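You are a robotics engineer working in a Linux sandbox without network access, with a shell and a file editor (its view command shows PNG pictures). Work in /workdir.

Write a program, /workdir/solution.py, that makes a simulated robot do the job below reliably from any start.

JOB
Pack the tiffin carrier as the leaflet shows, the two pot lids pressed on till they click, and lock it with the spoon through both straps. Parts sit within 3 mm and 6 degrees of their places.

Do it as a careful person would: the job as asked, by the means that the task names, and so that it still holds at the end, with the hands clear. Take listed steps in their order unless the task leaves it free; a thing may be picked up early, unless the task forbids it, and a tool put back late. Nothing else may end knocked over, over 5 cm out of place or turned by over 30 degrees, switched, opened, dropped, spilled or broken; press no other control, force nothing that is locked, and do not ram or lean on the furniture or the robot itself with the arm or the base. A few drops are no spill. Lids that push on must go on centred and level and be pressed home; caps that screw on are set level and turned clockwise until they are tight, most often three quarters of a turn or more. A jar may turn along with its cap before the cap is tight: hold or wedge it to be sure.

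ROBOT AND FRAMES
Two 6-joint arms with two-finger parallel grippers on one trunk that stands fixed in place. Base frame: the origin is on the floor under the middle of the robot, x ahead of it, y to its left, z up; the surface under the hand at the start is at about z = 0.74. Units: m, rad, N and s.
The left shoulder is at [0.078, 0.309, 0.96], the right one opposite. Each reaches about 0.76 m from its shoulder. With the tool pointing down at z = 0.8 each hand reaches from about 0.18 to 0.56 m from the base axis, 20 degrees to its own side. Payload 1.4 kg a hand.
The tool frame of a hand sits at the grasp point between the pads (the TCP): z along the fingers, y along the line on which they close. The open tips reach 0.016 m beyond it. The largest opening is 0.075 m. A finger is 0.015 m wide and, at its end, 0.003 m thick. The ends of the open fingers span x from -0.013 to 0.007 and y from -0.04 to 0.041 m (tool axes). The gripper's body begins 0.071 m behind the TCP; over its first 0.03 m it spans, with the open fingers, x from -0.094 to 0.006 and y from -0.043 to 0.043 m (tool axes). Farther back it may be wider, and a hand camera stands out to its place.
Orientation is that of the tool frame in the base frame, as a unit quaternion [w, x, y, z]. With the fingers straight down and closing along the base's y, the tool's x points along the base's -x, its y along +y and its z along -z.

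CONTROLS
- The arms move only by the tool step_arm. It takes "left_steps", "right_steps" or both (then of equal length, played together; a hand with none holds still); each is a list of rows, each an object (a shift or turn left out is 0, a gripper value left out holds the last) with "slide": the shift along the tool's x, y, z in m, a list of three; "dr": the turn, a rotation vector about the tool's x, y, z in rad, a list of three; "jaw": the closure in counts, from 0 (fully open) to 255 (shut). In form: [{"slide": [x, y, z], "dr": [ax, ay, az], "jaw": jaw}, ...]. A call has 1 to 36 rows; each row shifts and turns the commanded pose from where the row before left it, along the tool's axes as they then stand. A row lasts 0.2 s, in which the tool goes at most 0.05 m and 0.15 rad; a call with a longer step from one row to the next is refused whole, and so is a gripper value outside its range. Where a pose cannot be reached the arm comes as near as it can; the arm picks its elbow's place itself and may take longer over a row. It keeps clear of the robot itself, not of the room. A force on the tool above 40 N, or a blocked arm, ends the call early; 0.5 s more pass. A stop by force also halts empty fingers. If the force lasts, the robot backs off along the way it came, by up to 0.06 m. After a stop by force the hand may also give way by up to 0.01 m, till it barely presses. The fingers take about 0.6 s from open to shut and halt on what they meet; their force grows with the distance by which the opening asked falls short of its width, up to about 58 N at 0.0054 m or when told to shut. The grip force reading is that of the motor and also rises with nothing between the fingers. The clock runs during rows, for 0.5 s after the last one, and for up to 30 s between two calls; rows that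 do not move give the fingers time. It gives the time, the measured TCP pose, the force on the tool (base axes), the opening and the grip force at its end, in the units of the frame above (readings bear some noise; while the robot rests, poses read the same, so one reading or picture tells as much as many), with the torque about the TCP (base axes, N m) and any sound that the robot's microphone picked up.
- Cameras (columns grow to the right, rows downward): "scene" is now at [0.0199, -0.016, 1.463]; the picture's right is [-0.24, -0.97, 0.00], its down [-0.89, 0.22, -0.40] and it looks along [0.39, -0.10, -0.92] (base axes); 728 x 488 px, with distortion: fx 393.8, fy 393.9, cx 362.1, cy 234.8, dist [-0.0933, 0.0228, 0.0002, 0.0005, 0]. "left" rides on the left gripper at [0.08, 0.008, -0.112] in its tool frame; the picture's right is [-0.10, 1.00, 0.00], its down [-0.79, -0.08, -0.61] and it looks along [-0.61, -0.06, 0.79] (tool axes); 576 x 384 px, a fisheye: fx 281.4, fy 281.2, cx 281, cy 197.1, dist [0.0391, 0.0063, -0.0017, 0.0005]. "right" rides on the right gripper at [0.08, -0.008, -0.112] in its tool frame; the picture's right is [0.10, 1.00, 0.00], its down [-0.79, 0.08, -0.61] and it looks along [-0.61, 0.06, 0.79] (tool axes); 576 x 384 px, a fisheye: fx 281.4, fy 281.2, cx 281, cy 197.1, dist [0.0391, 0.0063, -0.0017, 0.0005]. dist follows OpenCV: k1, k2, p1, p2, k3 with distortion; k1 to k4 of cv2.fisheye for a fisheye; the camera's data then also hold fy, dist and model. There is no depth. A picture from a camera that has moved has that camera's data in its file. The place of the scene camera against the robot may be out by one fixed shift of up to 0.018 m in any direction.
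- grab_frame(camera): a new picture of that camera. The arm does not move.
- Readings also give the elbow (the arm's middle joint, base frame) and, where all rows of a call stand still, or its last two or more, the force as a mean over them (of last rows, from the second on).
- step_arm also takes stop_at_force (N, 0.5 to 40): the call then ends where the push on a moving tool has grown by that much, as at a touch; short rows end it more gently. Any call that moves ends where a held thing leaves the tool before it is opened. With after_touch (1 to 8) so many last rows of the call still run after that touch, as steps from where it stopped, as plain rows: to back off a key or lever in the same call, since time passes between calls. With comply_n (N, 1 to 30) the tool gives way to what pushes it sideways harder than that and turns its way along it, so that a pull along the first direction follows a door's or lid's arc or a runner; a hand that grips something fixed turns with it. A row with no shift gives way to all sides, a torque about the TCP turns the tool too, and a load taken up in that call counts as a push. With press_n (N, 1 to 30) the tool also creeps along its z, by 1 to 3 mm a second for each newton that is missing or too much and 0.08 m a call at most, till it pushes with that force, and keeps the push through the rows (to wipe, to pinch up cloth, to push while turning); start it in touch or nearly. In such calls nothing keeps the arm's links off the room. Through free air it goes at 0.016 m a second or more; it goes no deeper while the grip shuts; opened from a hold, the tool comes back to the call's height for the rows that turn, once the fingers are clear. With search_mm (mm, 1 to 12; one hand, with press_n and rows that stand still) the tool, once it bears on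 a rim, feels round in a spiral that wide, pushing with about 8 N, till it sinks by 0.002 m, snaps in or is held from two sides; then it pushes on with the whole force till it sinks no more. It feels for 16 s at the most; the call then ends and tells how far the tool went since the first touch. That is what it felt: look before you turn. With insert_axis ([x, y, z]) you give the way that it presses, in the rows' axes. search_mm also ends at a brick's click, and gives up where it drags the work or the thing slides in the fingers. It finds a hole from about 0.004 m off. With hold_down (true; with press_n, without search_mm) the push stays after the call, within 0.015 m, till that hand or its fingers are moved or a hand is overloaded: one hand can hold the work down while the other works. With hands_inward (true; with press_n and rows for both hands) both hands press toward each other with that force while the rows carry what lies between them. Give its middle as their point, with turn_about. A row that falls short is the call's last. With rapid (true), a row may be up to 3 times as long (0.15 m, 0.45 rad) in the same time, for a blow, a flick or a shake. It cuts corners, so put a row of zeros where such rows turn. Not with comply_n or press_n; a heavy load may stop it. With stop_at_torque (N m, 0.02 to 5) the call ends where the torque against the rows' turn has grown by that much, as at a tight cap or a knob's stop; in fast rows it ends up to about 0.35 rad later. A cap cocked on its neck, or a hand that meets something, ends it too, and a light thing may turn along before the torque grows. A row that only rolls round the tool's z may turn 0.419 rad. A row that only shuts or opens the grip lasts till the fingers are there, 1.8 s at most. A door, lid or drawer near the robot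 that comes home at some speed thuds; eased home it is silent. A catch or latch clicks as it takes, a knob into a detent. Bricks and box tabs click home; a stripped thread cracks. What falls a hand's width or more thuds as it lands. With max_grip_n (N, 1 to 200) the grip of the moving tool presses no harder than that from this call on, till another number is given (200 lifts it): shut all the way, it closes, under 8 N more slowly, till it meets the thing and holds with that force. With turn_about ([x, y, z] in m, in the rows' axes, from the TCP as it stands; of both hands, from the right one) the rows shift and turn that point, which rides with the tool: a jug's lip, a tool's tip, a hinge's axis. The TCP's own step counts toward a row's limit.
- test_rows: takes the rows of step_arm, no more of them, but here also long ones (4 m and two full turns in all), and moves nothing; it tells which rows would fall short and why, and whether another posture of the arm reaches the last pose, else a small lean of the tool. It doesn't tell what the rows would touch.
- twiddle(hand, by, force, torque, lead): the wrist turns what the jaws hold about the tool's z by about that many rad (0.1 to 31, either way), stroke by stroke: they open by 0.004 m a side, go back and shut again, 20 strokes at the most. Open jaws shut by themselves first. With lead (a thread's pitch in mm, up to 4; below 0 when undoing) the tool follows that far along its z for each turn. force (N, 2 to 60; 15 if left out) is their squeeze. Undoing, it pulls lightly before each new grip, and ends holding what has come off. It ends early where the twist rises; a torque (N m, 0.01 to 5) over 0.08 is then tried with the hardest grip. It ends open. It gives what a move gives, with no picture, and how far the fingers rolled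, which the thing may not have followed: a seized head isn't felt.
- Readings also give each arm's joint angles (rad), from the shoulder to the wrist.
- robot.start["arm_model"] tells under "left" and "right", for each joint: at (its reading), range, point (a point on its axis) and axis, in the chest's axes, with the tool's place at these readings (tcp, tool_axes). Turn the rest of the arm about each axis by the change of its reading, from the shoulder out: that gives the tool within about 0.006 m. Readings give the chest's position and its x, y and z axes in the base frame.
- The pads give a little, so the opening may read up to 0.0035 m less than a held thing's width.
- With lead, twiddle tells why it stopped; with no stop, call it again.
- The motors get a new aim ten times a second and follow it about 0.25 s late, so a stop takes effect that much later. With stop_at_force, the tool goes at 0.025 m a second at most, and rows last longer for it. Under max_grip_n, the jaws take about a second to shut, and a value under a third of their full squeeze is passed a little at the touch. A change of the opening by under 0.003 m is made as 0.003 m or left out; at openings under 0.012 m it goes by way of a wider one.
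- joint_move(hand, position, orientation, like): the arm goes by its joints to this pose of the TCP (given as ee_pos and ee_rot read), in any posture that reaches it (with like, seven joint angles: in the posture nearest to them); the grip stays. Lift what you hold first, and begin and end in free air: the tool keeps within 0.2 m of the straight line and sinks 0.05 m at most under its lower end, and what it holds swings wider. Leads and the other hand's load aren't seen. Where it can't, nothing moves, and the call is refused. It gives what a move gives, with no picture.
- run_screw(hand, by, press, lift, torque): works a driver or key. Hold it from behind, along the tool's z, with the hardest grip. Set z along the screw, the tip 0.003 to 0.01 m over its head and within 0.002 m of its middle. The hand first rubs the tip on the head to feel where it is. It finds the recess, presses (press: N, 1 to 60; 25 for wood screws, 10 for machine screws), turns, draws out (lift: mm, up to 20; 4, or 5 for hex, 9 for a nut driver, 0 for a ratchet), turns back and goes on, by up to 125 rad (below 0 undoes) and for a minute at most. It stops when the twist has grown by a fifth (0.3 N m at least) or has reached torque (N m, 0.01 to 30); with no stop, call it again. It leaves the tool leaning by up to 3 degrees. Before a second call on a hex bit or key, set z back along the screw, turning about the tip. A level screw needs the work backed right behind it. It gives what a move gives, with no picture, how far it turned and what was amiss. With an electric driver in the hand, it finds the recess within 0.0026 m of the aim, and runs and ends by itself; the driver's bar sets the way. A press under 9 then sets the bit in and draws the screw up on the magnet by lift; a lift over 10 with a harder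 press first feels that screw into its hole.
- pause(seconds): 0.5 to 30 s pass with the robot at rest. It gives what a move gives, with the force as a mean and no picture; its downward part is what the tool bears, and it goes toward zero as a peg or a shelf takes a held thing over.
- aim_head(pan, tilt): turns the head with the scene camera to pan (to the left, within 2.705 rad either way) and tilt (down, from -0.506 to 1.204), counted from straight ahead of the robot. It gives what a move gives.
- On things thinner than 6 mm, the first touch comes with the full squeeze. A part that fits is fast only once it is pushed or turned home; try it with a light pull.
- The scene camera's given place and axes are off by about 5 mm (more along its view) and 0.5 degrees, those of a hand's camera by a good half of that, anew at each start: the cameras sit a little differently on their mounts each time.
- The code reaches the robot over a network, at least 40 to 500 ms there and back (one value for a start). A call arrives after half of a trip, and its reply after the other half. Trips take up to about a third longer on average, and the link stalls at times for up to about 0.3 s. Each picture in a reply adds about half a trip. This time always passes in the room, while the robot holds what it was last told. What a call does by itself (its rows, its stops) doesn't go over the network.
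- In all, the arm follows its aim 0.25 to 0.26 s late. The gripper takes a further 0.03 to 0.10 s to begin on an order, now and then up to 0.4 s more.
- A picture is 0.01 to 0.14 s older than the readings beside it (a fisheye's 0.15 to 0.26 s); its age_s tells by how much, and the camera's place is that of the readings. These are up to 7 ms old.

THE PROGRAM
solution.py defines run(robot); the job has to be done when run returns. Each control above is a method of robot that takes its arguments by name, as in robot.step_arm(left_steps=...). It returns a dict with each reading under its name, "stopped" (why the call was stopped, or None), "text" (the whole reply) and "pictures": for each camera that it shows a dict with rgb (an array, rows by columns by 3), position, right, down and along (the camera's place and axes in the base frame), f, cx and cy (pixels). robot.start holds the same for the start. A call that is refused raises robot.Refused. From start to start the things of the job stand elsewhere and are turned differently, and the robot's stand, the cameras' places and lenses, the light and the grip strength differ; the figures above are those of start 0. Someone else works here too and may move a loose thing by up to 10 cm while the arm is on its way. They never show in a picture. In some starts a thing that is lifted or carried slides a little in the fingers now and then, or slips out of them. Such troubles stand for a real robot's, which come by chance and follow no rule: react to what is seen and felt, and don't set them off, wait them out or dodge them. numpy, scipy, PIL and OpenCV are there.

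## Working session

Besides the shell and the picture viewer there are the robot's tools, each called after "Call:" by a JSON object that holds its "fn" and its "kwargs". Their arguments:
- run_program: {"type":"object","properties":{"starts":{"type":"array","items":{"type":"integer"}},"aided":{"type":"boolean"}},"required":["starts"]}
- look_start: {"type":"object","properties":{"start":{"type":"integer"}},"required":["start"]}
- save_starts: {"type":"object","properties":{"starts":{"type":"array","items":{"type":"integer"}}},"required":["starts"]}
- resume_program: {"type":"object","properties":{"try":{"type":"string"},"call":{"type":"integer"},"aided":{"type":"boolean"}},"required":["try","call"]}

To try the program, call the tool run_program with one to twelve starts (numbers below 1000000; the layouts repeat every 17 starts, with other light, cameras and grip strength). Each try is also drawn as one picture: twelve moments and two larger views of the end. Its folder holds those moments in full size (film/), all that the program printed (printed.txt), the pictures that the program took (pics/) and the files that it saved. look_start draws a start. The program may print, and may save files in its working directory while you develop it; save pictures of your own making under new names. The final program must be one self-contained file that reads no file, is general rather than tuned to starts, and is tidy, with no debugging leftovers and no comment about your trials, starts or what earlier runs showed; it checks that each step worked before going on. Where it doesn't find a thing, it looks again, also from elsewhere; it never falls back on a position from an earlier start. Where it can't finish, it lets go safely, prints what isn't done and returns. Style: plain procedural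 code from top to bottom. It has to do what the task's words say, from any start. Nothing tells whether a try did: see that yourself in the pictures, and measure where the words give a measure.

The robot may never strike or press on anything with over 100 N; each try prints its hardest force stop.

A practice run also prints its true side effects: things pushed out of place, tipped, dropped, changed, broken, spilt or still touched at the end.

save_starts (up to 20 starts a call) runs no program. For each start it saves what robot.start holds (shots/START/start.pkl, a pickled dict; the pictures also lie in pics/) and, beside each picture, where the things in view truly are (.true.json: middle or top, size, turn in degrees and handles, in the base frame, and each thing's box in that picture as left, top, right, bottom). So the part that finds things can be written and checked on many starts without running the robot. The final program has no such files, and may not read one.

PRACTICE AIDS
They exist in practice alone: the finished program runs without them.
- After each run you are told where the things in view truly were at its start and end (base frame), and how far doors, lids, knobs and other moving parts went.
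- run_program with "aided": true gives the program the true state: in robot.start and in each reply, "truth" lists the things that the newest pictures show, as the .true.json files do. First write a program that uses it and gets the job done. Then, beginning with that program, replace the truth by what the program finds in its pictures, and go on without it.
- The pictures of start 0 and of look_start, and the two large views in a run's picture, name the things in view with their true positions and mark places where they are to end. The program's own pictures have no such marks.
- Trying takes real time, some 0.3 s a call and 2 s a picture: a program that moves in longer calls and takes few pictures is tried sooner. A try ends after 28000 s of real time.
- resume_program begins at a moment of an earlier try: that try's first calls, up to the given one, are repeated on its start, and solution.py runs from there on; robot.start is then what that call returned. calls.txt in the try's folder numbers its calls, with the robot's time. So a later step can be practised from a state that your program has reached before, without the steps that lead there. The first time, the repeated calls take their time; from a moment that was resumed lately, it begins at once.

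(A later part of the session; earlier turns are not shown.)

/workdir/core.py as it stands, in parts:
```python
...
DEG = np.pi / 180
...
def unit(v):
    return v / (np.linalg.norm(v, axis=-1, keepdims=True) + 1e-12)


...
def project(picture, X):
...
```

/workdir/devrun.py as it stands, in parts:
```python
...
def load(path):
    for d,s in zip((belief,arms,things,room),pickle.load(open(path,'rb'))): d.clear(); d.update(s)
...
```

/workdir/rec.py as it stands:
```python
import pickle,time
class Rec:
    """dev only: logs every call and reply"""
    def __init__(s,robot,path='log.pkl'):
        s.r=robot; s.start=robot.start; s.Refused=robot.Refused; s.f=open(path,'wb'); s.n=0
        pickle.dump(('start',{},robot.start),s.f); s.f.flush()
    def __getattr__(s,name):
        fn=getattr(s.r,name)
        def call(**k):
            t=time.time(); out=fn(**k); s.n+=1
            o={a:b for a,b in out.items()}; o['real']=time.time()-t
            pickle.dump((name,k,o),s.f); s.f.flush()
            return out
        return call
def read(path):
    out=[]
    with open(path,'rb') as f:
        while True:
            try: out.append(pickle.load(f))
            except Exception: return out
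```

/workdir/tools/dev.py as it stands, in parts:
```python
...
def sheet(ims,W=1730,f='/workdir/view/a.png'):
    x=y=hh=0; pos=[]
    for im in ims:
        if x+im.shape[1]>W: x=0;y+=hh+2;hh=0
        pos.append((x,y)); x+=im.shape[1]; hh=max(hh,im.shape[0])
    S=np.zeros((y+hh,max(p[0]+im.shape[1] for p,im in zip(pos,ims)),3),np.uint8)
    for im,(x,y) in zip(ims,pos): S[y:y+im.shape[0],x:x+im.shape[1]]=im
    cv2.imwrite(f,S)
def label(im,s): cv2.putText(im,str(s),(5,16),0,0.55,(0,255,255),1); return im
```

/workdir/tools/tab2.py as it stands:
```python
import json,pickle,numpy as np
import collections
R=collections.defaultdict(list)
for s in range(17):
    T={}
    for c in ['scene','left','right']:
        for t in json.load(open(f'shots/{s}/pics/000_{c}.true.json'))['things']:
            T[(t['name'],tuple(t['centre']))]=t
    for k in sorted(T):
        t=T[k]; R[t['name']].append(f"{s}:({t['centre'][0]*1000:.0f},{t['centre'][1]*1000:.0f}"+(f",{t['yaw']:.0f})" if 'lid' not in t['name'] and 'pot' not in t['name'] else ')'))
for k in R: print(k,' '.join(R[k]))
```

View /workdir/start0/pics/000_scene.png

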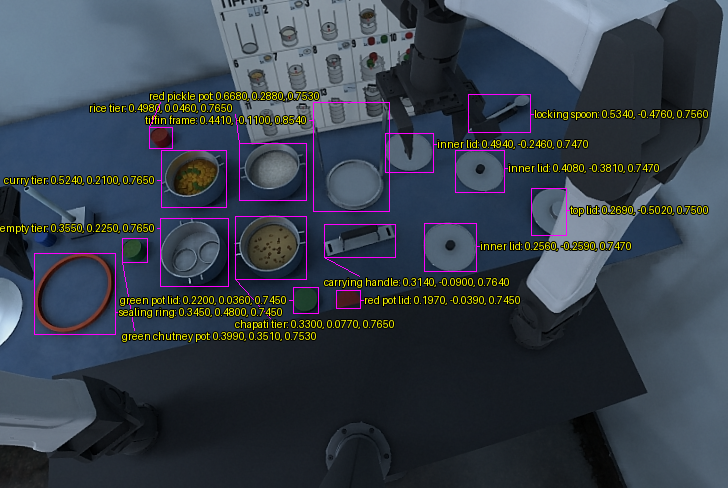

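```bash
cd /workdir && python tools/tab2.py; ls runs; ls runs/009_start12; cat runs/009_start12/printed.txt | head -150 | cut -c1-220
```

```text
carrying handle 0:(314,-90,-87) 1:(281,5,-88) 2:(377,-58,-96) 3:(586,-65,-97) 4:(364,-74,-96) 5:(381,-97,-85) 6:(261,-25,-92) 7:(400,-108,109) 8:(310,-113,-103) 9:(298,-141,-84) 10:(297,-66,-87) 11:(322,-107,-89) 12:(284,-147,-99) 13:(337,-93,-94) 14:(295,0,-90) 15:(268,-71,-94) 16:(335,-146,-100)
chapati tier 0:(330,77,-94) 1:(312,178,29) 2:(298,141,10) 3:(363,147,3) 4:(325,99,179) 5:(402,59,175) 6:(342,149,-8) 7:(310,85,-108) 8:(281,134,175) 9:(346,23,-89) 10:(259,93,-83) 11:(306,70,-108) 12:(307,14,-93) 13:(390,75,-90) 14:(324,171,-110) 15:(325,88,-88) 16:(308,23,155)
curry tier 0:(524,210,106) 1:(490,315,-90) 2:(517,282,151) 3:(554,324,-87) 4:(524,259,-93) 5:(582,208,-89) 6:(492,312,-89) 7:(548,211,-90) 8:(569,199,8) 9:(481,190,-105) 10:(490,315,-90) 11:(459,229,-95) 12:(567,172,-116) 13:(720,169,-126) 14:(467,351,-92) 15:(547,224,147) 16:(549,163,90)
empty tier 0:(355,225,4) 1:(300,342,-2) 2:(320,291,-8) 3:(333,320,-171) 4:(335,289,-134) 5:(412,231,-166) 6:(334,335,-80) 7:(324,273,171) 8:(314,303,-30) 9:(337,210,-89) 10:(288,369,15) 11:(286,270,59) 12:(312,181,-96) 13:(303,238,-99) 14:(263,346,1) 15:(298,243,-86) 16:(317,216,-95)
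green chutney pot 0:(399,351) 1:(465,425) 2:(408,405) 3:(700,353) 4:(653,272) 5:(566,329) 6:(616,330) 7:(447,324) 8:(609,324) 9:(224,107) 10:(610,276) 11:(601,186) 12:(197,211) 13:(427,311) 14:(626,331) 15:(405,313) 16:(658,303)
green pot lid 0:(220,36) 1:(193,-183) 2:(313,26) 3:(308,36) 4:(253,-51) 5:(304,-48) 6:(347,-126) 7:(240,-71) 8:(232,-114) 9:(244,-12) 10:(536,-20) 11:(220,-71) 12:(231,-442) 13:(283,51) 14:(237,14) 15:(241,-380) 16:(262,-111)
inner lid 0:(256,-259) 0:(408,-381) 0:(494,-246) 1:(288,-135) 1:(401,-310) 1:(533,-135) 2:(336,-205) 2:(468,-347) 2:(509,-207) 3:(369,-321) 3:(385,-148) 3:(698,-267) 4:(278,-490) 4:(340,-322) 4:(518,-242) 5:(374,-261) 5:(379,-410) 5:(554,-246) 6:(266,-244) 6:(405,-284) 6:(464,-141) 7:(333,-267) 7:(466,-439) 7:(706,-368) 8:(353,-460) 8:(363,-271) 8:(496,-281) 9:(279,-450) 9:(294,-295) 9:(490,-317) 10:(254,-245) 10:(405,-171) 10:(423,-319) 11:(344,-262) 11:(428,-415) 11:(528,-250) 12:(248,-329) 12:(412,-447) 12:(500,-315) 13:(383,-251) 13:(475,-391) 13:(518,-256) 14:(381,-301) 14:(405,-163) 14:(546,15) 15:(342,-262) 15:(448,-412) 15:(525,-255) 16:(334,-307) 16:(412,-454) 16:(530,-289)
locking spoon 0:(534,-476,-72) 1:(501,-385,-91) 2:(580,-391,-91) 3:(553,-370,-91) 4:(595,-414,-88) 5:(582,-446,-119) 6:(514,-363,-79) 7:(564,-433,-86) 8:(529,-466,-102) 9:(535,-496,-73) 10:(516,-320,-92) 11:(558,-462,-91) 12:(526,-502,-107) 13:(597,-457,-94) 14:(556,-321,-83) 15:(624,-439,-126) 16:(569,-463,-98)
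red pickle pot 0:(668,288) 1:(632,327) 3:(634,461) 4:(746,332) 5:(711,227) 6:(618,426) 7:(540,376) 8:(411,170) 9:(649,165) 10:(424,427) 11:(506,391) 12:(473,321) 13:(637,324) 14:(651,516) 15:(478,368) 16:(597,316)
red pot lid 0:(197,-39) 1:(197,-21) 2:(318,-319) 3:(264,-31) 4:(264,-130) 5:(301,-122) 6:(529,-39) 7:(529,-62) 8:(249,-316) 9:(197,-145) 10:(212,-23) 11:(218,-150) 12:(541,-199) 13:(268,-213) 14:(190,-63) 15:(211,-206) 16:(594,-153)
rice tier 0:(498,46,-90) 1:(539,62,-99) 2:(505,119,-90) 3:(550,150,-90) 4:(503,103,-92) 5:(601,56,-91) 6:(500,150,-90) 7:(534,58,-88) 8:(500,50,-90) 9:(491,3,-89) 10:(494,154,-91) 11:(505,64,-91) 12:(494,-6,-94) 13:(538,94,-109) 14:(507,173,-62) 15:(499,51,-82) 16:(515,12,-88)
sealing ring 0:(345,480,-90) 4:(395,530,-90) 5:(445,480,-90) 7:(395,480,-90) 8:(345,480,-90) 13:(395,480,-90)
tiffin frame 0:(441,-110,-86) 1:(391,5,-90) 2:(508,-58,-177) 3:(459,4,-87) 4:(465,-51,-91) 5:(510,-100,-90) 6:(409,-2,-98) 7:(546,-228,-4) 8:(426,-100,99) 9:(419,-148,-90) 10:(408,2,-94) 11:(423,-101,176) 12:(424,-160,-97) 13:(455,-102,-94) 14:(397,-20,-92) 15:(410,-107,-89) 16:(466,-149,-91)
top lid 0:(269,-502) 1:(359,-447) 2:(400,-553) 3:(453,-486) 4:(474,-508) 5:(404,-591) 6:(317,-489) 7:(300,-542) 8:(392,-621) 9:(391,-619) 10:(276,-432) 11:(418,-600) 12:(328,-618) 13:(371,-550) 14:(412,-442) 15:(466,-548) 16:(397,-667)
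spoon rest 1:(501,-381,-91) 3:(553,-365,-91) 6:(513,-358,-79) 9:(534,-492,-73) 10:(516,-315,-92) 11:(558,-458,-91) 14:(555,-316,-83) 16:(569,-459,-98)
tiffin leaflet 12:(700,-223,-95)
002_start1
003_start12
004_start12
005_start12
005_start29
006_start12
009_start12
010_start12
calls.txt
ck_chapr_done.pkl
ck_chapr_hover.pkl
ck_inne1_done.pkl
ck_inne1_hover.pkl
ck_ricer_done.pkl
ck_ricer_hover.pkl
ck_survey.pkl
film
film.png
log.pkl
ov
pics
printed.txt
solution.py
layout 12
   [2] pic1 left frae:0.92/4 gret!:0.63/0
   [2] pic2 right frae:0.83/7 ricr:1.00/15 spon:0.98/9 empr:0.93/9 curr:0.96/9
   [3] t=5 l rows 10 miss [ 0.8  2.3  6.1 -0.3 -0.1  1.8] slack [ -5.8 -13.3   4.4  -6.7  -7.9  -8.8] w 75.0 F [ 1.1 -0.4  0.3] 
   [4] pic3 left frae:0.80/5
   [5] t=8 l rows 14 miss [ 2.3 -5.2  5.   5.5  6.   3.9] slack [-7.3 -5.8  5.5  1.5  2.   3.1] w 75.0 F [ 2.2 -0.5  1.5] 
   [6] pic4 left frae:0.81/0
   [7] t=13 l rows 20 miss [-8.   9.4 -8.5  4.8 -5.1 -6.1] slack [ 3.   1.6 -2.   2.2 -2.9 -0.9] w 75.0 F [ 0.3 -1.8 -1.8] 
   [8] t=16 r rows 10 miss [-1.4 -2.8 -5.3 -3.6 -3.1 -2.2] slack [ 6.4 -8.2 -5.2 -3.4 -4.9 -4.8] w 75.0 F [2.  0.5 0.1] 
   [9] pic5 right frae:0.89/10
   [10] t=19 r rows 14 miss [-2.8 -4.1  6.4  2.1  5.1  3. ] slack [-2.2 -6.9  4.1  4.9  2.9  4. ] w 75.0 F [2.  0.4 1.3] 
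   [11] pic6 right hane!:0.41/2 frae:0.92/16 topd:1.00/9
   [12] t=24 r rows 20 miss [ 1.   4.4 -1.5  2.8 -0.1  0.9] slack [-6.   6.6 -9.   4.2 -7.9 -7.9] w 75.0 F [ 0.6  2.2 -1.8] 
== checkpoint survey at call 12
===== rice tier
('right', 54) 1.9109100543093822 [-13.9  53.5  52.7 -17.2 163.2   2.4]
   [14] t=34 r rows 41 miss [ 2.5  2.2 -2.  -0.7 -1.   2.2] slack [  2.5 -13.2  12.5  -6.3  -7.    4.8] w 19.5 F [ 3.1  1.8 -0.1] 
   [15] pic7 right frae:0.83/6
  align [-2.8  2.2  2.3 -0.4  0.3  0.2]
   [16] t=36 r rows 4 miss [-0.3  5.1  2.5 -2.7  1.7 -3. ] slack [ -7.2 -18.3  10.1  -3.7  -8.7  -6.2] w 19.5 F [1.5 1.7 0.3] 
   [17] pic8 right frae:0.78/7
  align [ 0.1  1.8  3.4 -0.3  0.3 -0.2]
   [18] t=38 r rows 4 miss [-0.6  0.6 -2.4  8.2  1.9  5.7] slack [ -6.6 -18.9  -8.6   2.1 -10.5   2.2] w 19.5 F [-0.8  0.8 -1.1] 
   [19] pic9 right frae:0.83/2 gret!:0.50/0
  align [ 0.7  1.5 -0.6 -0.3  0.3  0.4]
   [20] t=40 r rows 10 miss [ -2.7   2.7 -14.4   9.8  -3.4  -1.1] slack [ -2.3   8.3  24.9 -16.8  -4.6  -5.9] w 19.5 F [0.7 0.4 0.7] 
   [21] pic10 right frae:0.76/2 ricr:0.84/8 gret!:0.25/0
  align [-0.3 -1.8 -3.3  0.  -0.1  0. ]
   [22] t=42 r rows 4 miss [ 3.4 -0.1  7.9 -3.7  8.1  6.1] slack [  4.3   7.3  17.  -13.2   3.3   2. ] w 19.5 F [ 0.7 -0.5  1.4] 
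   [23] pic11 right frae:0.91/4 gret!:0.07/0
  align [3.1 0.6 0.9 0.1 0.5 0.5]
   [24] t=44 r rows 4 miss [-1.7 -0.5 -3.2  5.  -2.1 -6.7] slack [  6.    7.3  -0.9  -4.1 -10.7  -5.4] w 19.5 F [-2.1 -1.8  0.3] 
   [25] pic12 right frae:0.90/1 gret!:0.00/0
  align [ 0.7  0.3 -0.7 -0.2  0.  -0.2]
   [26] t=45 r rows 3 miss [-1.7 -0.5 -3.2  5.  -6.1 -6.7] slack [ 6.   7.3 -0.9 -4.1 -6.7 -5.4] w 3.0 F [-2.7 -1.6  1.3] 
   [27] pic13 right frae:0.90/2 ricr:0.86/1 gret!:0.01/0
  in hand [ 0.3  0.7  0.6 -0.5  0.2  0.7]
   [28] t=47 r rows 6 miss [  0.2   4.9 -12.6   6.4  -3.1  -5.8] slack [  4.8 -15.9   2.1   0.8  -4.6  -1.1] w 2.9 F [ 2.6  1.5 -2.9] 
   [29] t=50 r rows 9 miss [ 1.2  3.5  2.7 -6.2 -0.2 -4. ] slack [  3.8 -14.4 -13.2  13.3  -7.8  -3. ] w 2.9 F [ 0.2 -0.8 -4.2] 
   [30] pic14 right frae:0.86/2 ricr:0.82/0 redt!:0.52/0
  in hand [ 0.3  0.6  0.7 -0.8  0.3  0.5] [0.3 0.2 0.3 0.1 0.1 0.2]
   [32] t=66 r rows 70 miss [-3.9 -3.3 -3.6  1.8 -3.  -2.7] slack [-1.1 14.4 -6.8  5.7 -4.8 -4.2] w 2.9 F [-3.5 -0.3 -3.5] 
   [33] pic15 right ricr:0.87/0 frae:0.86/7 gret!:0.62/0
  align [-0.1  1.4 -2.8  0.7 -0.1 -0.2]
   [34] t=68 r rows 4 miss [-2.  -2.6  0.6  0.4  1.3 -5.3] slack [ 0.9 17.  -7.5  4.4 -6.   0.6] w 2.9 F [-1.9  0.4 -3.2] 
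   [35] pic16 right ricr:0.79/0 frae:0.96/2 gret!:0.62/0
  align [ 0.7  0.4 -1.2  0.2 -0.  -0.2]
   [36] t=70 r rows 4 miss [ 5.   7.6 -4.9  2.4 -1.3  5.5] slack [ 5.9  9.4 -2.7  1.  -4.   8.8] w 2.9 F [-2.2 -1.5 -4. ] 
   [37] pic17 right ricr:0.83/0 frae:0.96/3 gret!:0.62/0
  align [-0.  -0.3  1.5 -0.4  0.2  0.3]
   [38] t=71 r rows 4 miss [-3.4  4.9 -0.5 -4.   0.9 -4.1] slack [ -0.6 -17.4  18.9  -8.3  -3.9  -0.9] w 2.9 F [ 2.3  1.5 -1.1] 
   [39] pic18 right ricr:0.84/0 frae:1.00/2 gret!:0.62/0
  align [ 0.6 -1.4  1.3 -0.1  0.1 -0. ]
   [40] t=73 r rows 4 miss [ 3.7 -9.5  8.6  2.6  0.5  4.8] slack [ 5.7 -8.  10.3  3.  -4.   8.3] w 2.9 F [ 1.3 -0.5 -2.5] 
   [41] pic19 right ricr:0.88/0 frae:1.00/3 gret!:0.61/0
  align [ 0.9  3.4 -0.4 -0.1  0.1  0.2]
   [42] t=74 r rows 4 miss [ 0.9  2.5 -8.6  3.9  1.2 -2.1] slack [ 5.7 11.6 -2.1 -0.6 -5.2 -3.5] w 2.9 F [-2.6 -1.6 -3.1] 
  unc [0.6 0.7 0.9 0.2 0.1 0.2] in hand [ 0.3  0.4  0.7 -1.2  0.1  0.5]
== checkpoint ricer_hover at call 42
   [43] t=77 r rows 11 miss [  0.1   5.  -10.    4.2   0.2  -2.7] slack [  4.9 -15.9  20.6 -11.   -8.2   9.7] w 2.9 F [ 2.4  0.8 -0.1] 
   [44] pic20 right ricr:0.73/0 frae:1.00/1 gret!:0.12/0
  rel [  0.1  -0.9 170.6   0.   -0.1  -0.2]
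   [45] t=83 r rows 24 miss [-0.8 -7.5 -2.6  4.   4.5  6.5] slack [  5.8  18.6  13.2 -10.6   3.1   0.5] w 2.9 F [ 0.5  0.9 -1.1] 
   [46] pic21 right frae:0.85/9 ricr:0.89/0
  align [-0.2  1.4 -3.2  0.5 -0.8  0.1]
   [47] t=84 r rows 4 miss [-2.5 -2.3  7.2 -5.3 -6.4 -1.8] slack [  8.3  20.8 -15.2   7.5   9.2   2. ] w 2.9 F [-2.3 -0.5 -1.4] 
   [48] pic22 right frae:0.90/2 ricr:0.86/0
  align [ 1.5  1.3  0.9 -0.  -0.3  0.2]
   [49] t=86 r rows 4 miss [  0.    8.1 -11.    6.1   3.1  -0.6] slack [ 8.3 12.9 -4.2  1.   5.5  2.4] w 2.9 F [-0.7 -2.3 -2.7] 
   [50] pic23 right frae:0.87/2 ricr:0.88/0
  align [-0.  -0.6  0.3 -0.3  0.3 -0.1]
   [51] t=89 r rows 10 miss [ -3.6 -10.8   5.1  -2.2  -1.8  -0.5] slack [-1.4 21.9  5.6 -4.1 -6.1  7.7] w 2.9 F [ 0.   0.6 -1.5] 
   [52] pic24 right frae:0.85/4 ricr:0.87/0
  rel [ 0.5 -0.3  2.7 -0.3  0.1  0.2]
   [53] t=91 r rows 7 miss [ -5.8 -14.9   1.9  11.8  -6.2   1.2] slack [  0.8  25.9   8.6 -18.8  -1.8   5.8] w 2.9 F [-1.3 -0.4  4.3] 
   [54] pic25 right frae:0.88/1 ricr:0.89/2
  rel [-0.8  0.3  1.2 -0.3 -0.2  0.1]
   [55] t=93 r rows 3 miss [ -1.8 -16.9   1.9  14.8  -8.2   1.2] slack [ -3.2  27.9   8.6 -21.8   0.2   5.8] w 19.9 F [-0.1  0.3  0.9] 
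   [56] t=96 r rows 10 miss [-5.2  6.4 -7.  11.3 -0.2 -1.2] slack [  0.2 -17.4  -3.5  -4.3  -7.8   8.2] w 19.9 F [ 0.5  0.5 -2.1] 
   [57] pic26 right frae:0.93/1 ricr:0.85/1
  final [  -0.3    0.2    3.5   -0.4    0.1 -179.7] [0.3 0.2 0.4 0.2 0.2 0.1]
   [58] t=100 r rows 18 miss [-5.  -0.9 -1.7  3.6 -4.2 -3.9] slack [-0.  11.9 -8.8  3.4 -3.8 -3.1] w 19.9 F [-3.  -0.9 -0.8] 
   [59] pic27 right ricr:0.91/2 frae:0.83/1
  final [  -0.3    0.2    3.5   -0.5    0.  -179.8] [0.3 0.2 0.4 0.2 0.2 0.1] frame [ 423.9 -161.3    0.8   -0.4   -0.1  -97.4]
== checkpoint ricer_done at call 59
===== inner lid 1
('right', 5) 0.38194892828930416 [ -1.3   0.   20.9   0.  172.    0. ]
   [60] t=108 r rows 31 miss [-7.3  2.   1.5  2.8 -0.6 -2.7] slack [ 2.3  9.   9.  -9.8  8.6  9.7] w 32.9 F [-0.2  0.3 -0.1] 
   [61] pic28 right ricr:0.90/0 frae:0.80/1
  align [-1.  -3.2  0.6  0.4  0.1  0.1]
   [62] t=110 r rows 4 miss [  1.6 -11.1   3.3  -3.   -3.5   0. ] slack [10.6 -1.9  6.  -6.8 -3.9  9.7] w 32.9 F [ 0.9 -0.9  1. ] 
   [63] pic29 right inn1:0.99/10 ricr:0.87/0 frae:0.83/1 redd!:0.91/0
  align [-1.3 -0.3 -0.8 -0.3 -0.5  0.4]
   [64] t=113 r rows 15 miss [-4.  -7.8  7.8  0.7 -1.7 -9.3] slack [ 9.  18.8  2.7 -7.7 -6.3  2.3] w 32.9 F [0.4 0.2 1.1] 
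   [65] pic30 right ricr:0.76/0 frae:0.80/0 gred!:0.70/0 redd!:0.79/0
  align [ 1.6 -2.2 -0.5 -0.1  0.1 -0.3]
   [66] t=115 r rows 4 miss [ 2.2  5.5 -9.1 -2.7  3.8  8.7] slack [ 6.7 13.3 -9.3 -5.7  5.9  7.7] w 32.9 F [-1.8 -0.6  0.1] 
   [67] pic31 right ricr!:0.80/1 frae:0.91/0 gred!:0.69/0 redd!:0.79/0
  align [-2.5  2.5  0.3 -0.1 -0.3  0.3]
   [68] t=117 r rows 4 miss [-6.8 -4.3  5.3  8.1 -5.6 -7.7] slack [ 3.5 -4.4  6.5  0.2 -4.5  1.3] w 32.9 F [ 0.8  0.6 -1. ] 
   [69] pic32 right ricr:0.88/0 frae:0.74/0 gred!:0.83/0 redd!:0.66/0
  align [ 3.1 -2.5 -0.5  0.1  0.6 -0.4]
   [70] t=118 r rows 4 miss [ 1.9  7.8 -7.9 -2.1 -0.5  0.9] slack [ 11.7   9.8  -6.7 -11.7  12.   14.4] w 32.9 F [-1.8 -0.7  1.8] 
   [71] t=120 r rows 3 miss [ 3.9  7.8 -7.9 -2.1  1.5  0.9] slack [  9.7   9.8  -6.7 -11.7  10.   14.4] w 16.1 F [-1.3 -0.1  1.5] 
   [72] pic33 right ricr!:0.73/0 frae:0.81/1 inn1:1.00/1 redd!:0.78/0
  in hand [-1.7  0.1 -0.2 -0.2  0.2 -0.1]
   [73] t=122 r rows 7 miss [ -0.4 -10.6   0.3   3.4  -0.3  -0.3] slack [  5.4  -0.4 -10.8   3.7   8.3   7.3] w 16.1 F [-0.4 -0.9 -2.4] 
   [74] t=125 r rows 13 miss [ 0.2 -6.3 -0.7  5.6 -0.5  0.2] slack [ 4.8 -4.7 -9.7  1.4  8.5  6.8] w 16.1 F [-0.3 -0.2 -2.4] 
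   [75] pic34 right ricr:0.92/0 frae:0.84/0 inn1:0.93/0 redd!:0.82/0
  in hand [-1.9  0.1  0.1 -0.2  0.2 -0.1] [0.3 0.1 0.4 0.2 0.2 2.9]
   [77] t=134 r rows 40 miss [ -0.2   2.2 -10.1  10.    1.4   3.8] slack [ 5.2  8.8 -0.4 -3.   6.5  3.2] w 16.1 F [-3.1 -1.3 -2.2] 
   [78] pic35 right inn1:0.56/1 ricr:0.90/2 frae:0.91/2
  align [ 0.6  2.7 -2.7  0.   0.6  0.1]
   [79] t=136 r rows 4 miss [-2.   8.5  1.2 -1.  -0.9 -6.1] slack [ -2.8 -21.7  19.4 -16.    7.4  -4.7] w 16.1 F [3.7 2.2 2.3] 
   [80] pic36 right inn1:0.67/1 ricr:0.90/6 frae:0.86/2
  align [ 1.2  1.2  3.6  0.2  1.  -0.7]
   [81] t=138 r rows 4 miss [-1.3 -2.3  0.1 -0.4 -4.  -2.7] slack [ -1.5 -19.4  19.3 -15.4  11.4  12. ] w 16.1 F [3.4 1.8 1.6] 
   [82] pic37 right inn1:0.63/0 ricr:0.87/0 frae:0.89/2
  align [ 0.2  0.1 -0.2 -0.3  0.2 -0.2]
  unc [0.3 0.2 0.3 0.3 0.4 3. ] in hand [-1.8  0.1 -0.4 -0.2  1.4  0. ]
== checkpoint inne1_hover at call 82
   [83] t=141 r rows 12 miss [ 1.2  5.4 -5.4  7.2 -3.  -1.2] slack [  3.8 -16.4  15.9 -14.3  11.    8.2] w 16.1 F [ 3.3  0.9 -0.6] 
   [84] pic38 right inn1:0.73/0 ricr:0.90/1 frae:0.96/1
  rel [ -0.3  -1.2 169.7  -0.4   0.2  -0.3]
   [85] t=146 r rows 24 miss [ 2.1 -8.7  1.6  3.2 -0.3 -0.9] slack [  2.9  19.7   8.9 -10.1  -7.7  -6.1] w 16.1 F [ 1.  -0.1  1.4] 
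   [86] pic39 right ricr:0.74/1 frae:0.97/3 inn1:0.93/6
  align [ 1.2 -0.8 -2.6 -0.4 -1.8  0. ]
   [87] t=148 r rows 4 miss [-5.5  5.6 -0.6 -0.1 -3.5 -2.4] slack [ -1.6  14.  -11.5   3.6  -4.2  -3.7] w 16.1 F [-4.2 -0.9  0. ] 
   [88] pic40 right ricr:0.93/7 frae:0.94/9 inn1:0.83/2
  align [ 1.5  0.5  1.3 -0.4 -0.4 -0.1]
   [89] t=150 r rows 4 miss [-1.3  1.  -3.   3.5  2.  -5. ] slack [-0.3 13.1 -8.5 -0.   9.7  0.3] w 16.1 F [-2.4 -0.3 -0.7] 
   [90] pic41 right ricr:0.76/2 frae:1.00/1 inn1:0.99/1
  align [-1.1 -0.3 -0.5  0.2  0.5 -0.2]
   [91] t=151 r rows 4 miss [ 5.1  7.1  1.5 -3.9  2.7  6.4] slack [  4.6 -16.   11.  -10.1   7.    7.9] w 16.1 F [ 2.1  0.2 -0.6] 
   [92] t=154 r rows 9 miss [ -0.6 -24.1 -12.3  38.1   0.8  -1.1] slack [ -4.4  35.1  22.8 -45.1  -8.8  -5.9] w 16.2 F [-0.4  0.3  5.9] 
   [93] pic42 right ricr:0.98/2 frae:0.97/8 inn1:0.62/8
  rel [-0.6 -1.1 12.8 -0.9  1.3  0. ]
   [94] t=157 r rows 11 miss [-1.3 -3.  -9.  14.2 -0.3 -2.1] slack [ -3.7  14.   19.5 -21.2  -7.7  -4.9] w 16.2 F [1.1 0.3 2.6] 
   [95] pic43 right ricr:0.98/1 frae:0.94/5 inn1!:0.53/6
  rel [-0.2 -0.4 -1.7 -0.3  0.5  0. ]
   [96] t=158 r rows 3 miss [-3.3 -3.   0.   5.2 -3.3 -2.1] slack [ -1.7  14.   10.5 -12.2  -4.7  -4.9] w 33.2 F [-0.2  0.   1.5] 
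   [97] t=161 r rows 9 miss [-3.4  3.9  3.4 -0.1 -0.2 -1.3] slack [ -1.6 -14.9 -13.9   7.1  -7.8  -5.7] w 33.2 F [ 0.1  0.3 -0.8] 
   [98] pic44 right ricr:0.96/2 frae:0.97/14 inn1:0.89/2
  final [ 0.8 -0.8 31.2  1.1 -0.4 90. ] [0.3 0.1 0.4 0.2 0.3 2. ]
   [99] t=165 r rows 18 miss [-4.6 -8.1  5.4 -5.  -2.  -2.5] slack [ -0.4  19.1 -15.9  12.   -6.   -4.5] w 33.2 F [-3.   0.2 -1.1] 
   [100] pic45 right ricr:0.97/0 frae:0.88/1 inn1:0.73/0
  final [ 0.8 -0.9 31.3  1.2 -0.4 89.9] [0.2 0.1 0.4 0.2 0.2 2. ] frame [ 423.6 -160.9    0.2   -0.5    0.2  -97.3]
== checkpoint inne1_done at call 100
===== chapati tier
('right', 54) 0.26713263967187284 [-13.9  53.5  52.7 -17.2 163.2   2.4]
```

View /workdir/runs/009_start12/film.png

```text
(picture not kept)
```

```bash
cd /workdir && ls view | head -50; ls runs/004_start12/pics | head -50; cat tools/f1.py tools/f2.py tools/mont.py
```

```text
005_start12.pkl
005_start29.pkl
a.png
b.png
cal12.pkl
cam4.pkl
m0.png
m12.png
m6.png
mounts.pkl
000_left.json
000_left.png
000_right.json
000_right.png
000_scene.json
000_scene.png
006_right.json
006_right.png
009_right.json
009_right.png
012_right.json
012_right.png
016_right.json
016_right.png
019_right.json
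019_right.png
023_right.json
023_right.png
026_right.json
026_right.png
029_right.json
029_right.png
033_right.json
033_right.png
036_right.json
036_right.png
040_right.json
040_right.png
043_right.json
043_right.png
047_right.json
047_right.png
050_right.json
050_right.png
053_right.json
053_right.png
057_right.json
057_right.png
060_right.json
060_right.png
065_right.json
065_right.png
068_right.json
068_right.png
072_right.json
072_right.png
076_left.json
076_left.png
080_left.json
080_left.png
from dev import *
def Z(z,y=0,x=0): return shift(x*MM,y*MM,z*MM)
ST=[('rice tier',Z(3)),('inner lid 1',Z(38)),('curry tier',Z(50)),('inner lid 2',Z(85)),('chapati tier',Z(97)),('inner lid 3',Z(132)),('empty tier',Z(144)),('red pot',Z(149,25.3)),('green pot',Z(149,-25.3)),('red lid',Z(166,25.3)),('green lid',Z(166,-25.3)),('top lid',Z(188)),('handle',Z(208)),('spoon',Z(208,0,16))]
for lay in range(17):
    tr=truth_list(layout(lay)); begin_belief()
    for h in SIDE: arms[h]=dict(q=np.array([0,0,1.7,1.3,1.57,0]),width=0.075,load=np.zeros(3),load_at=np.zeros(3))
    for n,T in tr.items(): set_thing(n,'table',T,0.001)
    F=pose_of('frame'); h=heading(F)
    if np.sin(h+0.5)>0: F=F@turn('z',np.pi)
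    if len(sys.argv)>1: F=shift(float(sys.argv[1]),float(sys.argv[2]),TABLE)@turn('z',-np.pi/2)
    set_thing('frame','table',shift(z=-TABLE)@F,0.001)
    out=[];t=time.time()
    for n,G in ST:
        if n not in things: out.append('?'); continue
        a=way_costs(n,from_above(n,pose_of(n),0.045))
        rise=(238*MM-G[2,3]) if ('tier' in n or n=='handle') else 0.05
        if n=='spoon': ways=np.array([[F@G@shift(0.16),F@G]])
        else: ways=from_above(n,F@G,rise)
        b=way_costs(n,ways)
        both={k:a[k][0]+b[k][0] for k in a if k in b}
        def hs(t): return ''.join(sorted({k[0][0] for k in t}))
        if both: k=min(both,key=both.get); out.append(f"{k[0][0]}{both[k]:.1f}")
        else: out.append(f"[{hs(a)}>{hs(b)}]")
        set_thing(n,'frame',G,0.001)
    print(lay,' '.join(f'{o:>7}' for o in out),'%.0fs'%(time.time()-t),flush=True)
from dev import *
def Z(z,y=0,x=0): return shift(x*MM,y*MM,z*MM)
ST=[('rice tier',Z(3)),('inner lid 1',Z(38)),('curry tier',Z(50)),('inner lid 2',Z(85)),('chapati tier',Z(97)),('inner lid 3',Z(132)),('empty tier',Z(144)),('red pot',Z(149,25.3)),('green pot',Z(149,-25.3)),('red lid',Z(166,25.3)),('green lid',Z(166,-25.3)),('top lid',Z(188)),('handle',Z(208)),('spoon',Z(208,0,16))]
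def study_pose(x,y,yaw,verbose):
    begin_belief()
    for h in SIDE: arms[h]=dict(q=np.array([0,0,1.7,1.3,1.57,0]),width=0.075,load=np.zeros(3),load_at=np.zeros(3))
    set_thing('frame','table',shift(x,y)@turn('z',yaw*DEG),0.001); F=pose_of('frame'); out=[]
    for n,G in ST:
        if verbose or n in ('rice tier','empty tier','red pot','green pot','red lid','green lid','handle','spoon'):
            rise=(238*MM-G[2,3]) if ('tier' in n or n=='handle') else 0.05
            ways=np.array([[F@G@shift(0.16),F@G]]) if n=='spoon' else from_above(n,F@G,rise)
            b=way_costs(n,ways)
            out.append('/'.join('%.1f'%min([v[0] for k,v in b.items() if k[0]==h]) if any(k[0]==h for k in b) else ' - ' for h in SIDE))
            if verbose and n[:5]!='inner':
                print(n); gs=grasps(n)[0]
                for h in SIDE:
                    s=''
                    for (hh,j),(c,w) in sorted(b.items(),key=lambda kv:kv[1][0]):
                        if hh!=h or len(s)>150: continue
                        p=straight(h,w@gs[j]); T=w[-1]@gs[j]
                        s+=f"[{c:.1f} j{j//12} L{-32+8*(j%12)} y{np.arctan2(-T[0,1],T[1,1])/DEG*-1:.0f} g{clearance(h,p,opening(n),surroundings((n,))).min()*1e3:.0f} s{strain(p).max():.1f}] "
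                    print('  ',h[0],s)
        set_thing(n,'frame',G,0.001)
    return out
if __name__=='__main__':
    study_pose(0.40,-0.05,-90,1)
import cv2,glob,numpy as np,sys
# mont.py run cam i0 i1 [cols] [scale]
run=glob.glob(f'/workdir/runs/{int(sys.argv[1]):03d}_*')[0]
f=sorted(glob.glob(f'{run}/pics/*{sys.argv[2] if sys.argv[2]!="any" else ""}.png'),key=lambda x:int(x.split('/')[-1].split('_')[0]))
f=f[int(sys.argv[3]):int(sys.argv[4])]
cols=int(sys.argv[5]) if len(sys.argv)>5 else 3
sc=float(sys.argv[6]) if len(sys.argv)>6 else 1
ims=[]
for x in f:
    im=cv2.imread(x)
    if 'scene' not in x: im=im[::-1,::-1]
    im=cv2.resize(im,(int(576*sc),int(384*sc)),interpolation=cv2.INTER_CUBIC)
    im=(255*(im/255.)**0.75).astype(np.uint8)
    cv2.putText(im,x.split('/')[-1][:-4],(5,15),0,0.5,(0,255,255),1); ims.append(im)
while len(ims)%cols: ims.append(ims[0]*0)
cv2.imwrite('/workdir/view/a.png',np.vstack([np.hstack(ims[i:i+cols]) for i in range(0,len(ims),cols)]))
```

```bash
cd /workdir && cat > tools/lf.py <<'E'
from dev import *
fs=[f'/workdir/runs/004_start12/pics/{i:03d}_right.png' for i in (6,9,12,16,19,23,26,29)]+[f'/workdir/runs/006_start12/pics/{i:03d}_right.png' for i in (39,42,45)]
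ims=[label(cv2.imread(f)[::-1,::-1].copy(),f[-28:]) for f in fs]
sheet(ims)
E
cd tools && python lf.py
```

```text
(no output)
```

View /workdir/view/a.png

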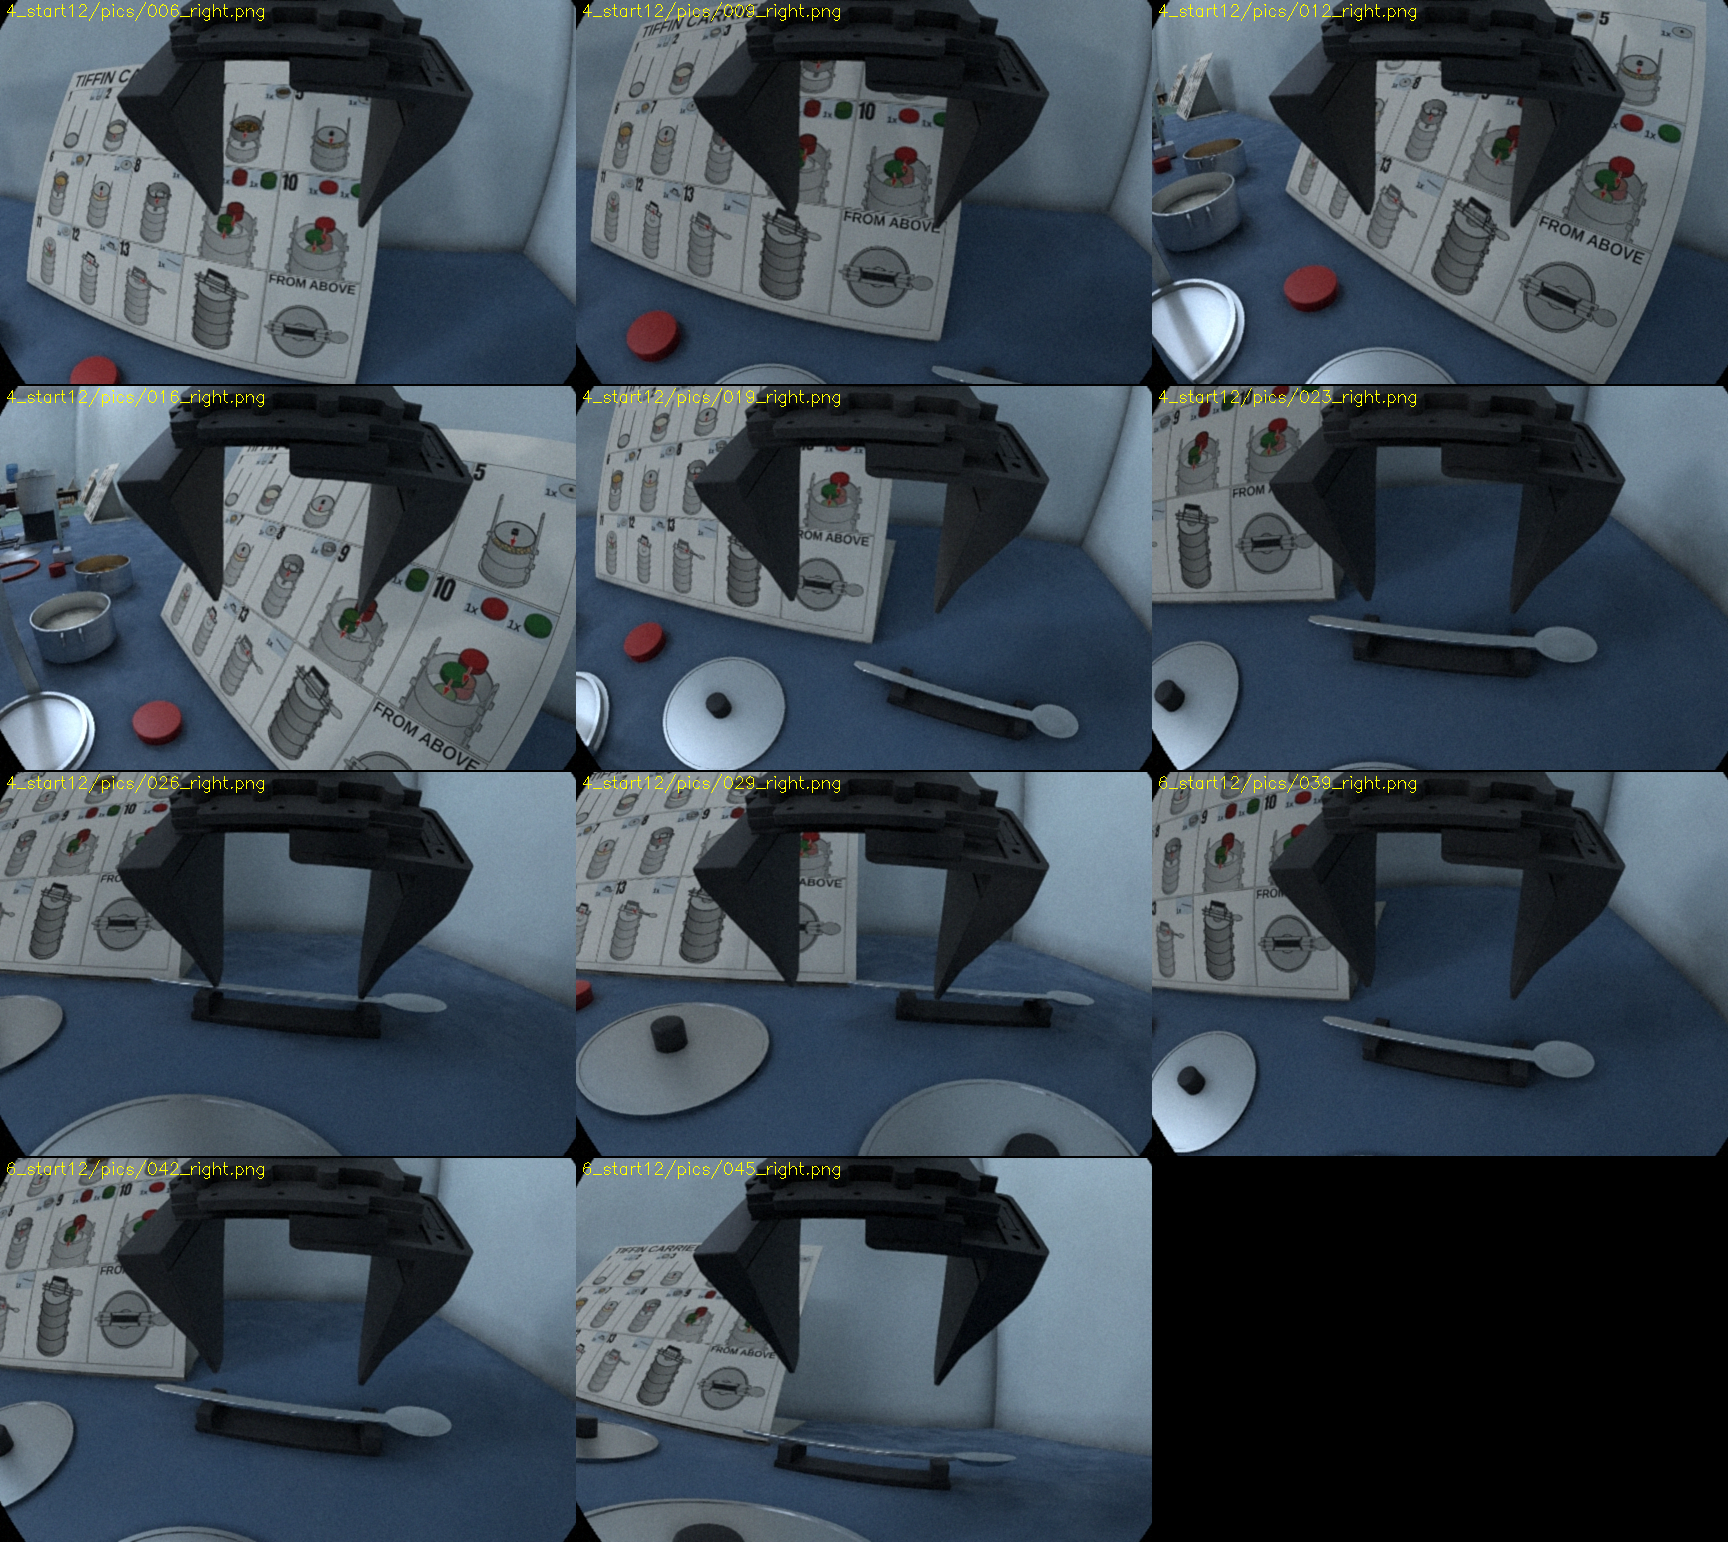

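```bash
cd /workdir && cat > tools/lf2.py <<'E'
from dev import *
ims=[]
for i,c in ((9,(576+878-576-576+0,275)),(12,(1560-1152,298)),(6,(300,330))):
    f=f'/workdir/runs/004_start12/pics/{i:03d}_right'
    js=json.load(open(f+'.json')); im=cv2.imread(f+'.png')
    if i==9: c=(878-576,275)
    u,v=575-c[0],383-c[1]
    K=np.array([[js['f'],0,js['cx']],[0,js['fy'],js['cy']],[0,0,1]])
    n=cv2.fisheye.undistortPoints(np.array([[[u,v]]],float),K,np.array(js['dist']))[0,0]
    d=unit(np.r_[n,1]); R=np.column_stack([js['right'],js['down'],js['along']]); dw=R@d
    # leaflet plane: yaw -95, leaning back
    best=None
    yaw=-5*DEG; lean=float(sys.argv[1])*DEG
    nrm=np.array([-np.cos(yaw)*np.cos(lean),-np.sin(yaw)*np.cos(lean),np.sin(lean)]); ex=np.array([np.sin(yaw),-np.cos(yaw),0]); ey=np.cross(ex,nrm); 
    if ey[2]>0: ey=-ey
    p=dw/abs(dw@nrm)
    g=np.linspace(-0.27,0.27,570); X=p+g[None,:,None]*ex+g[:,None,None]*ey
    uv=project(js,X@R); out=cv2.remap(im,uv.astype(np.float32),None,cv2.INTER_CUBIC)
    out=np.clip((out-20.)*2,0,255).astype(np.uint8); ims.append(out)
sheet(ims)
E
cd tools && python lf2.py 20
```

```text
(no output)
```

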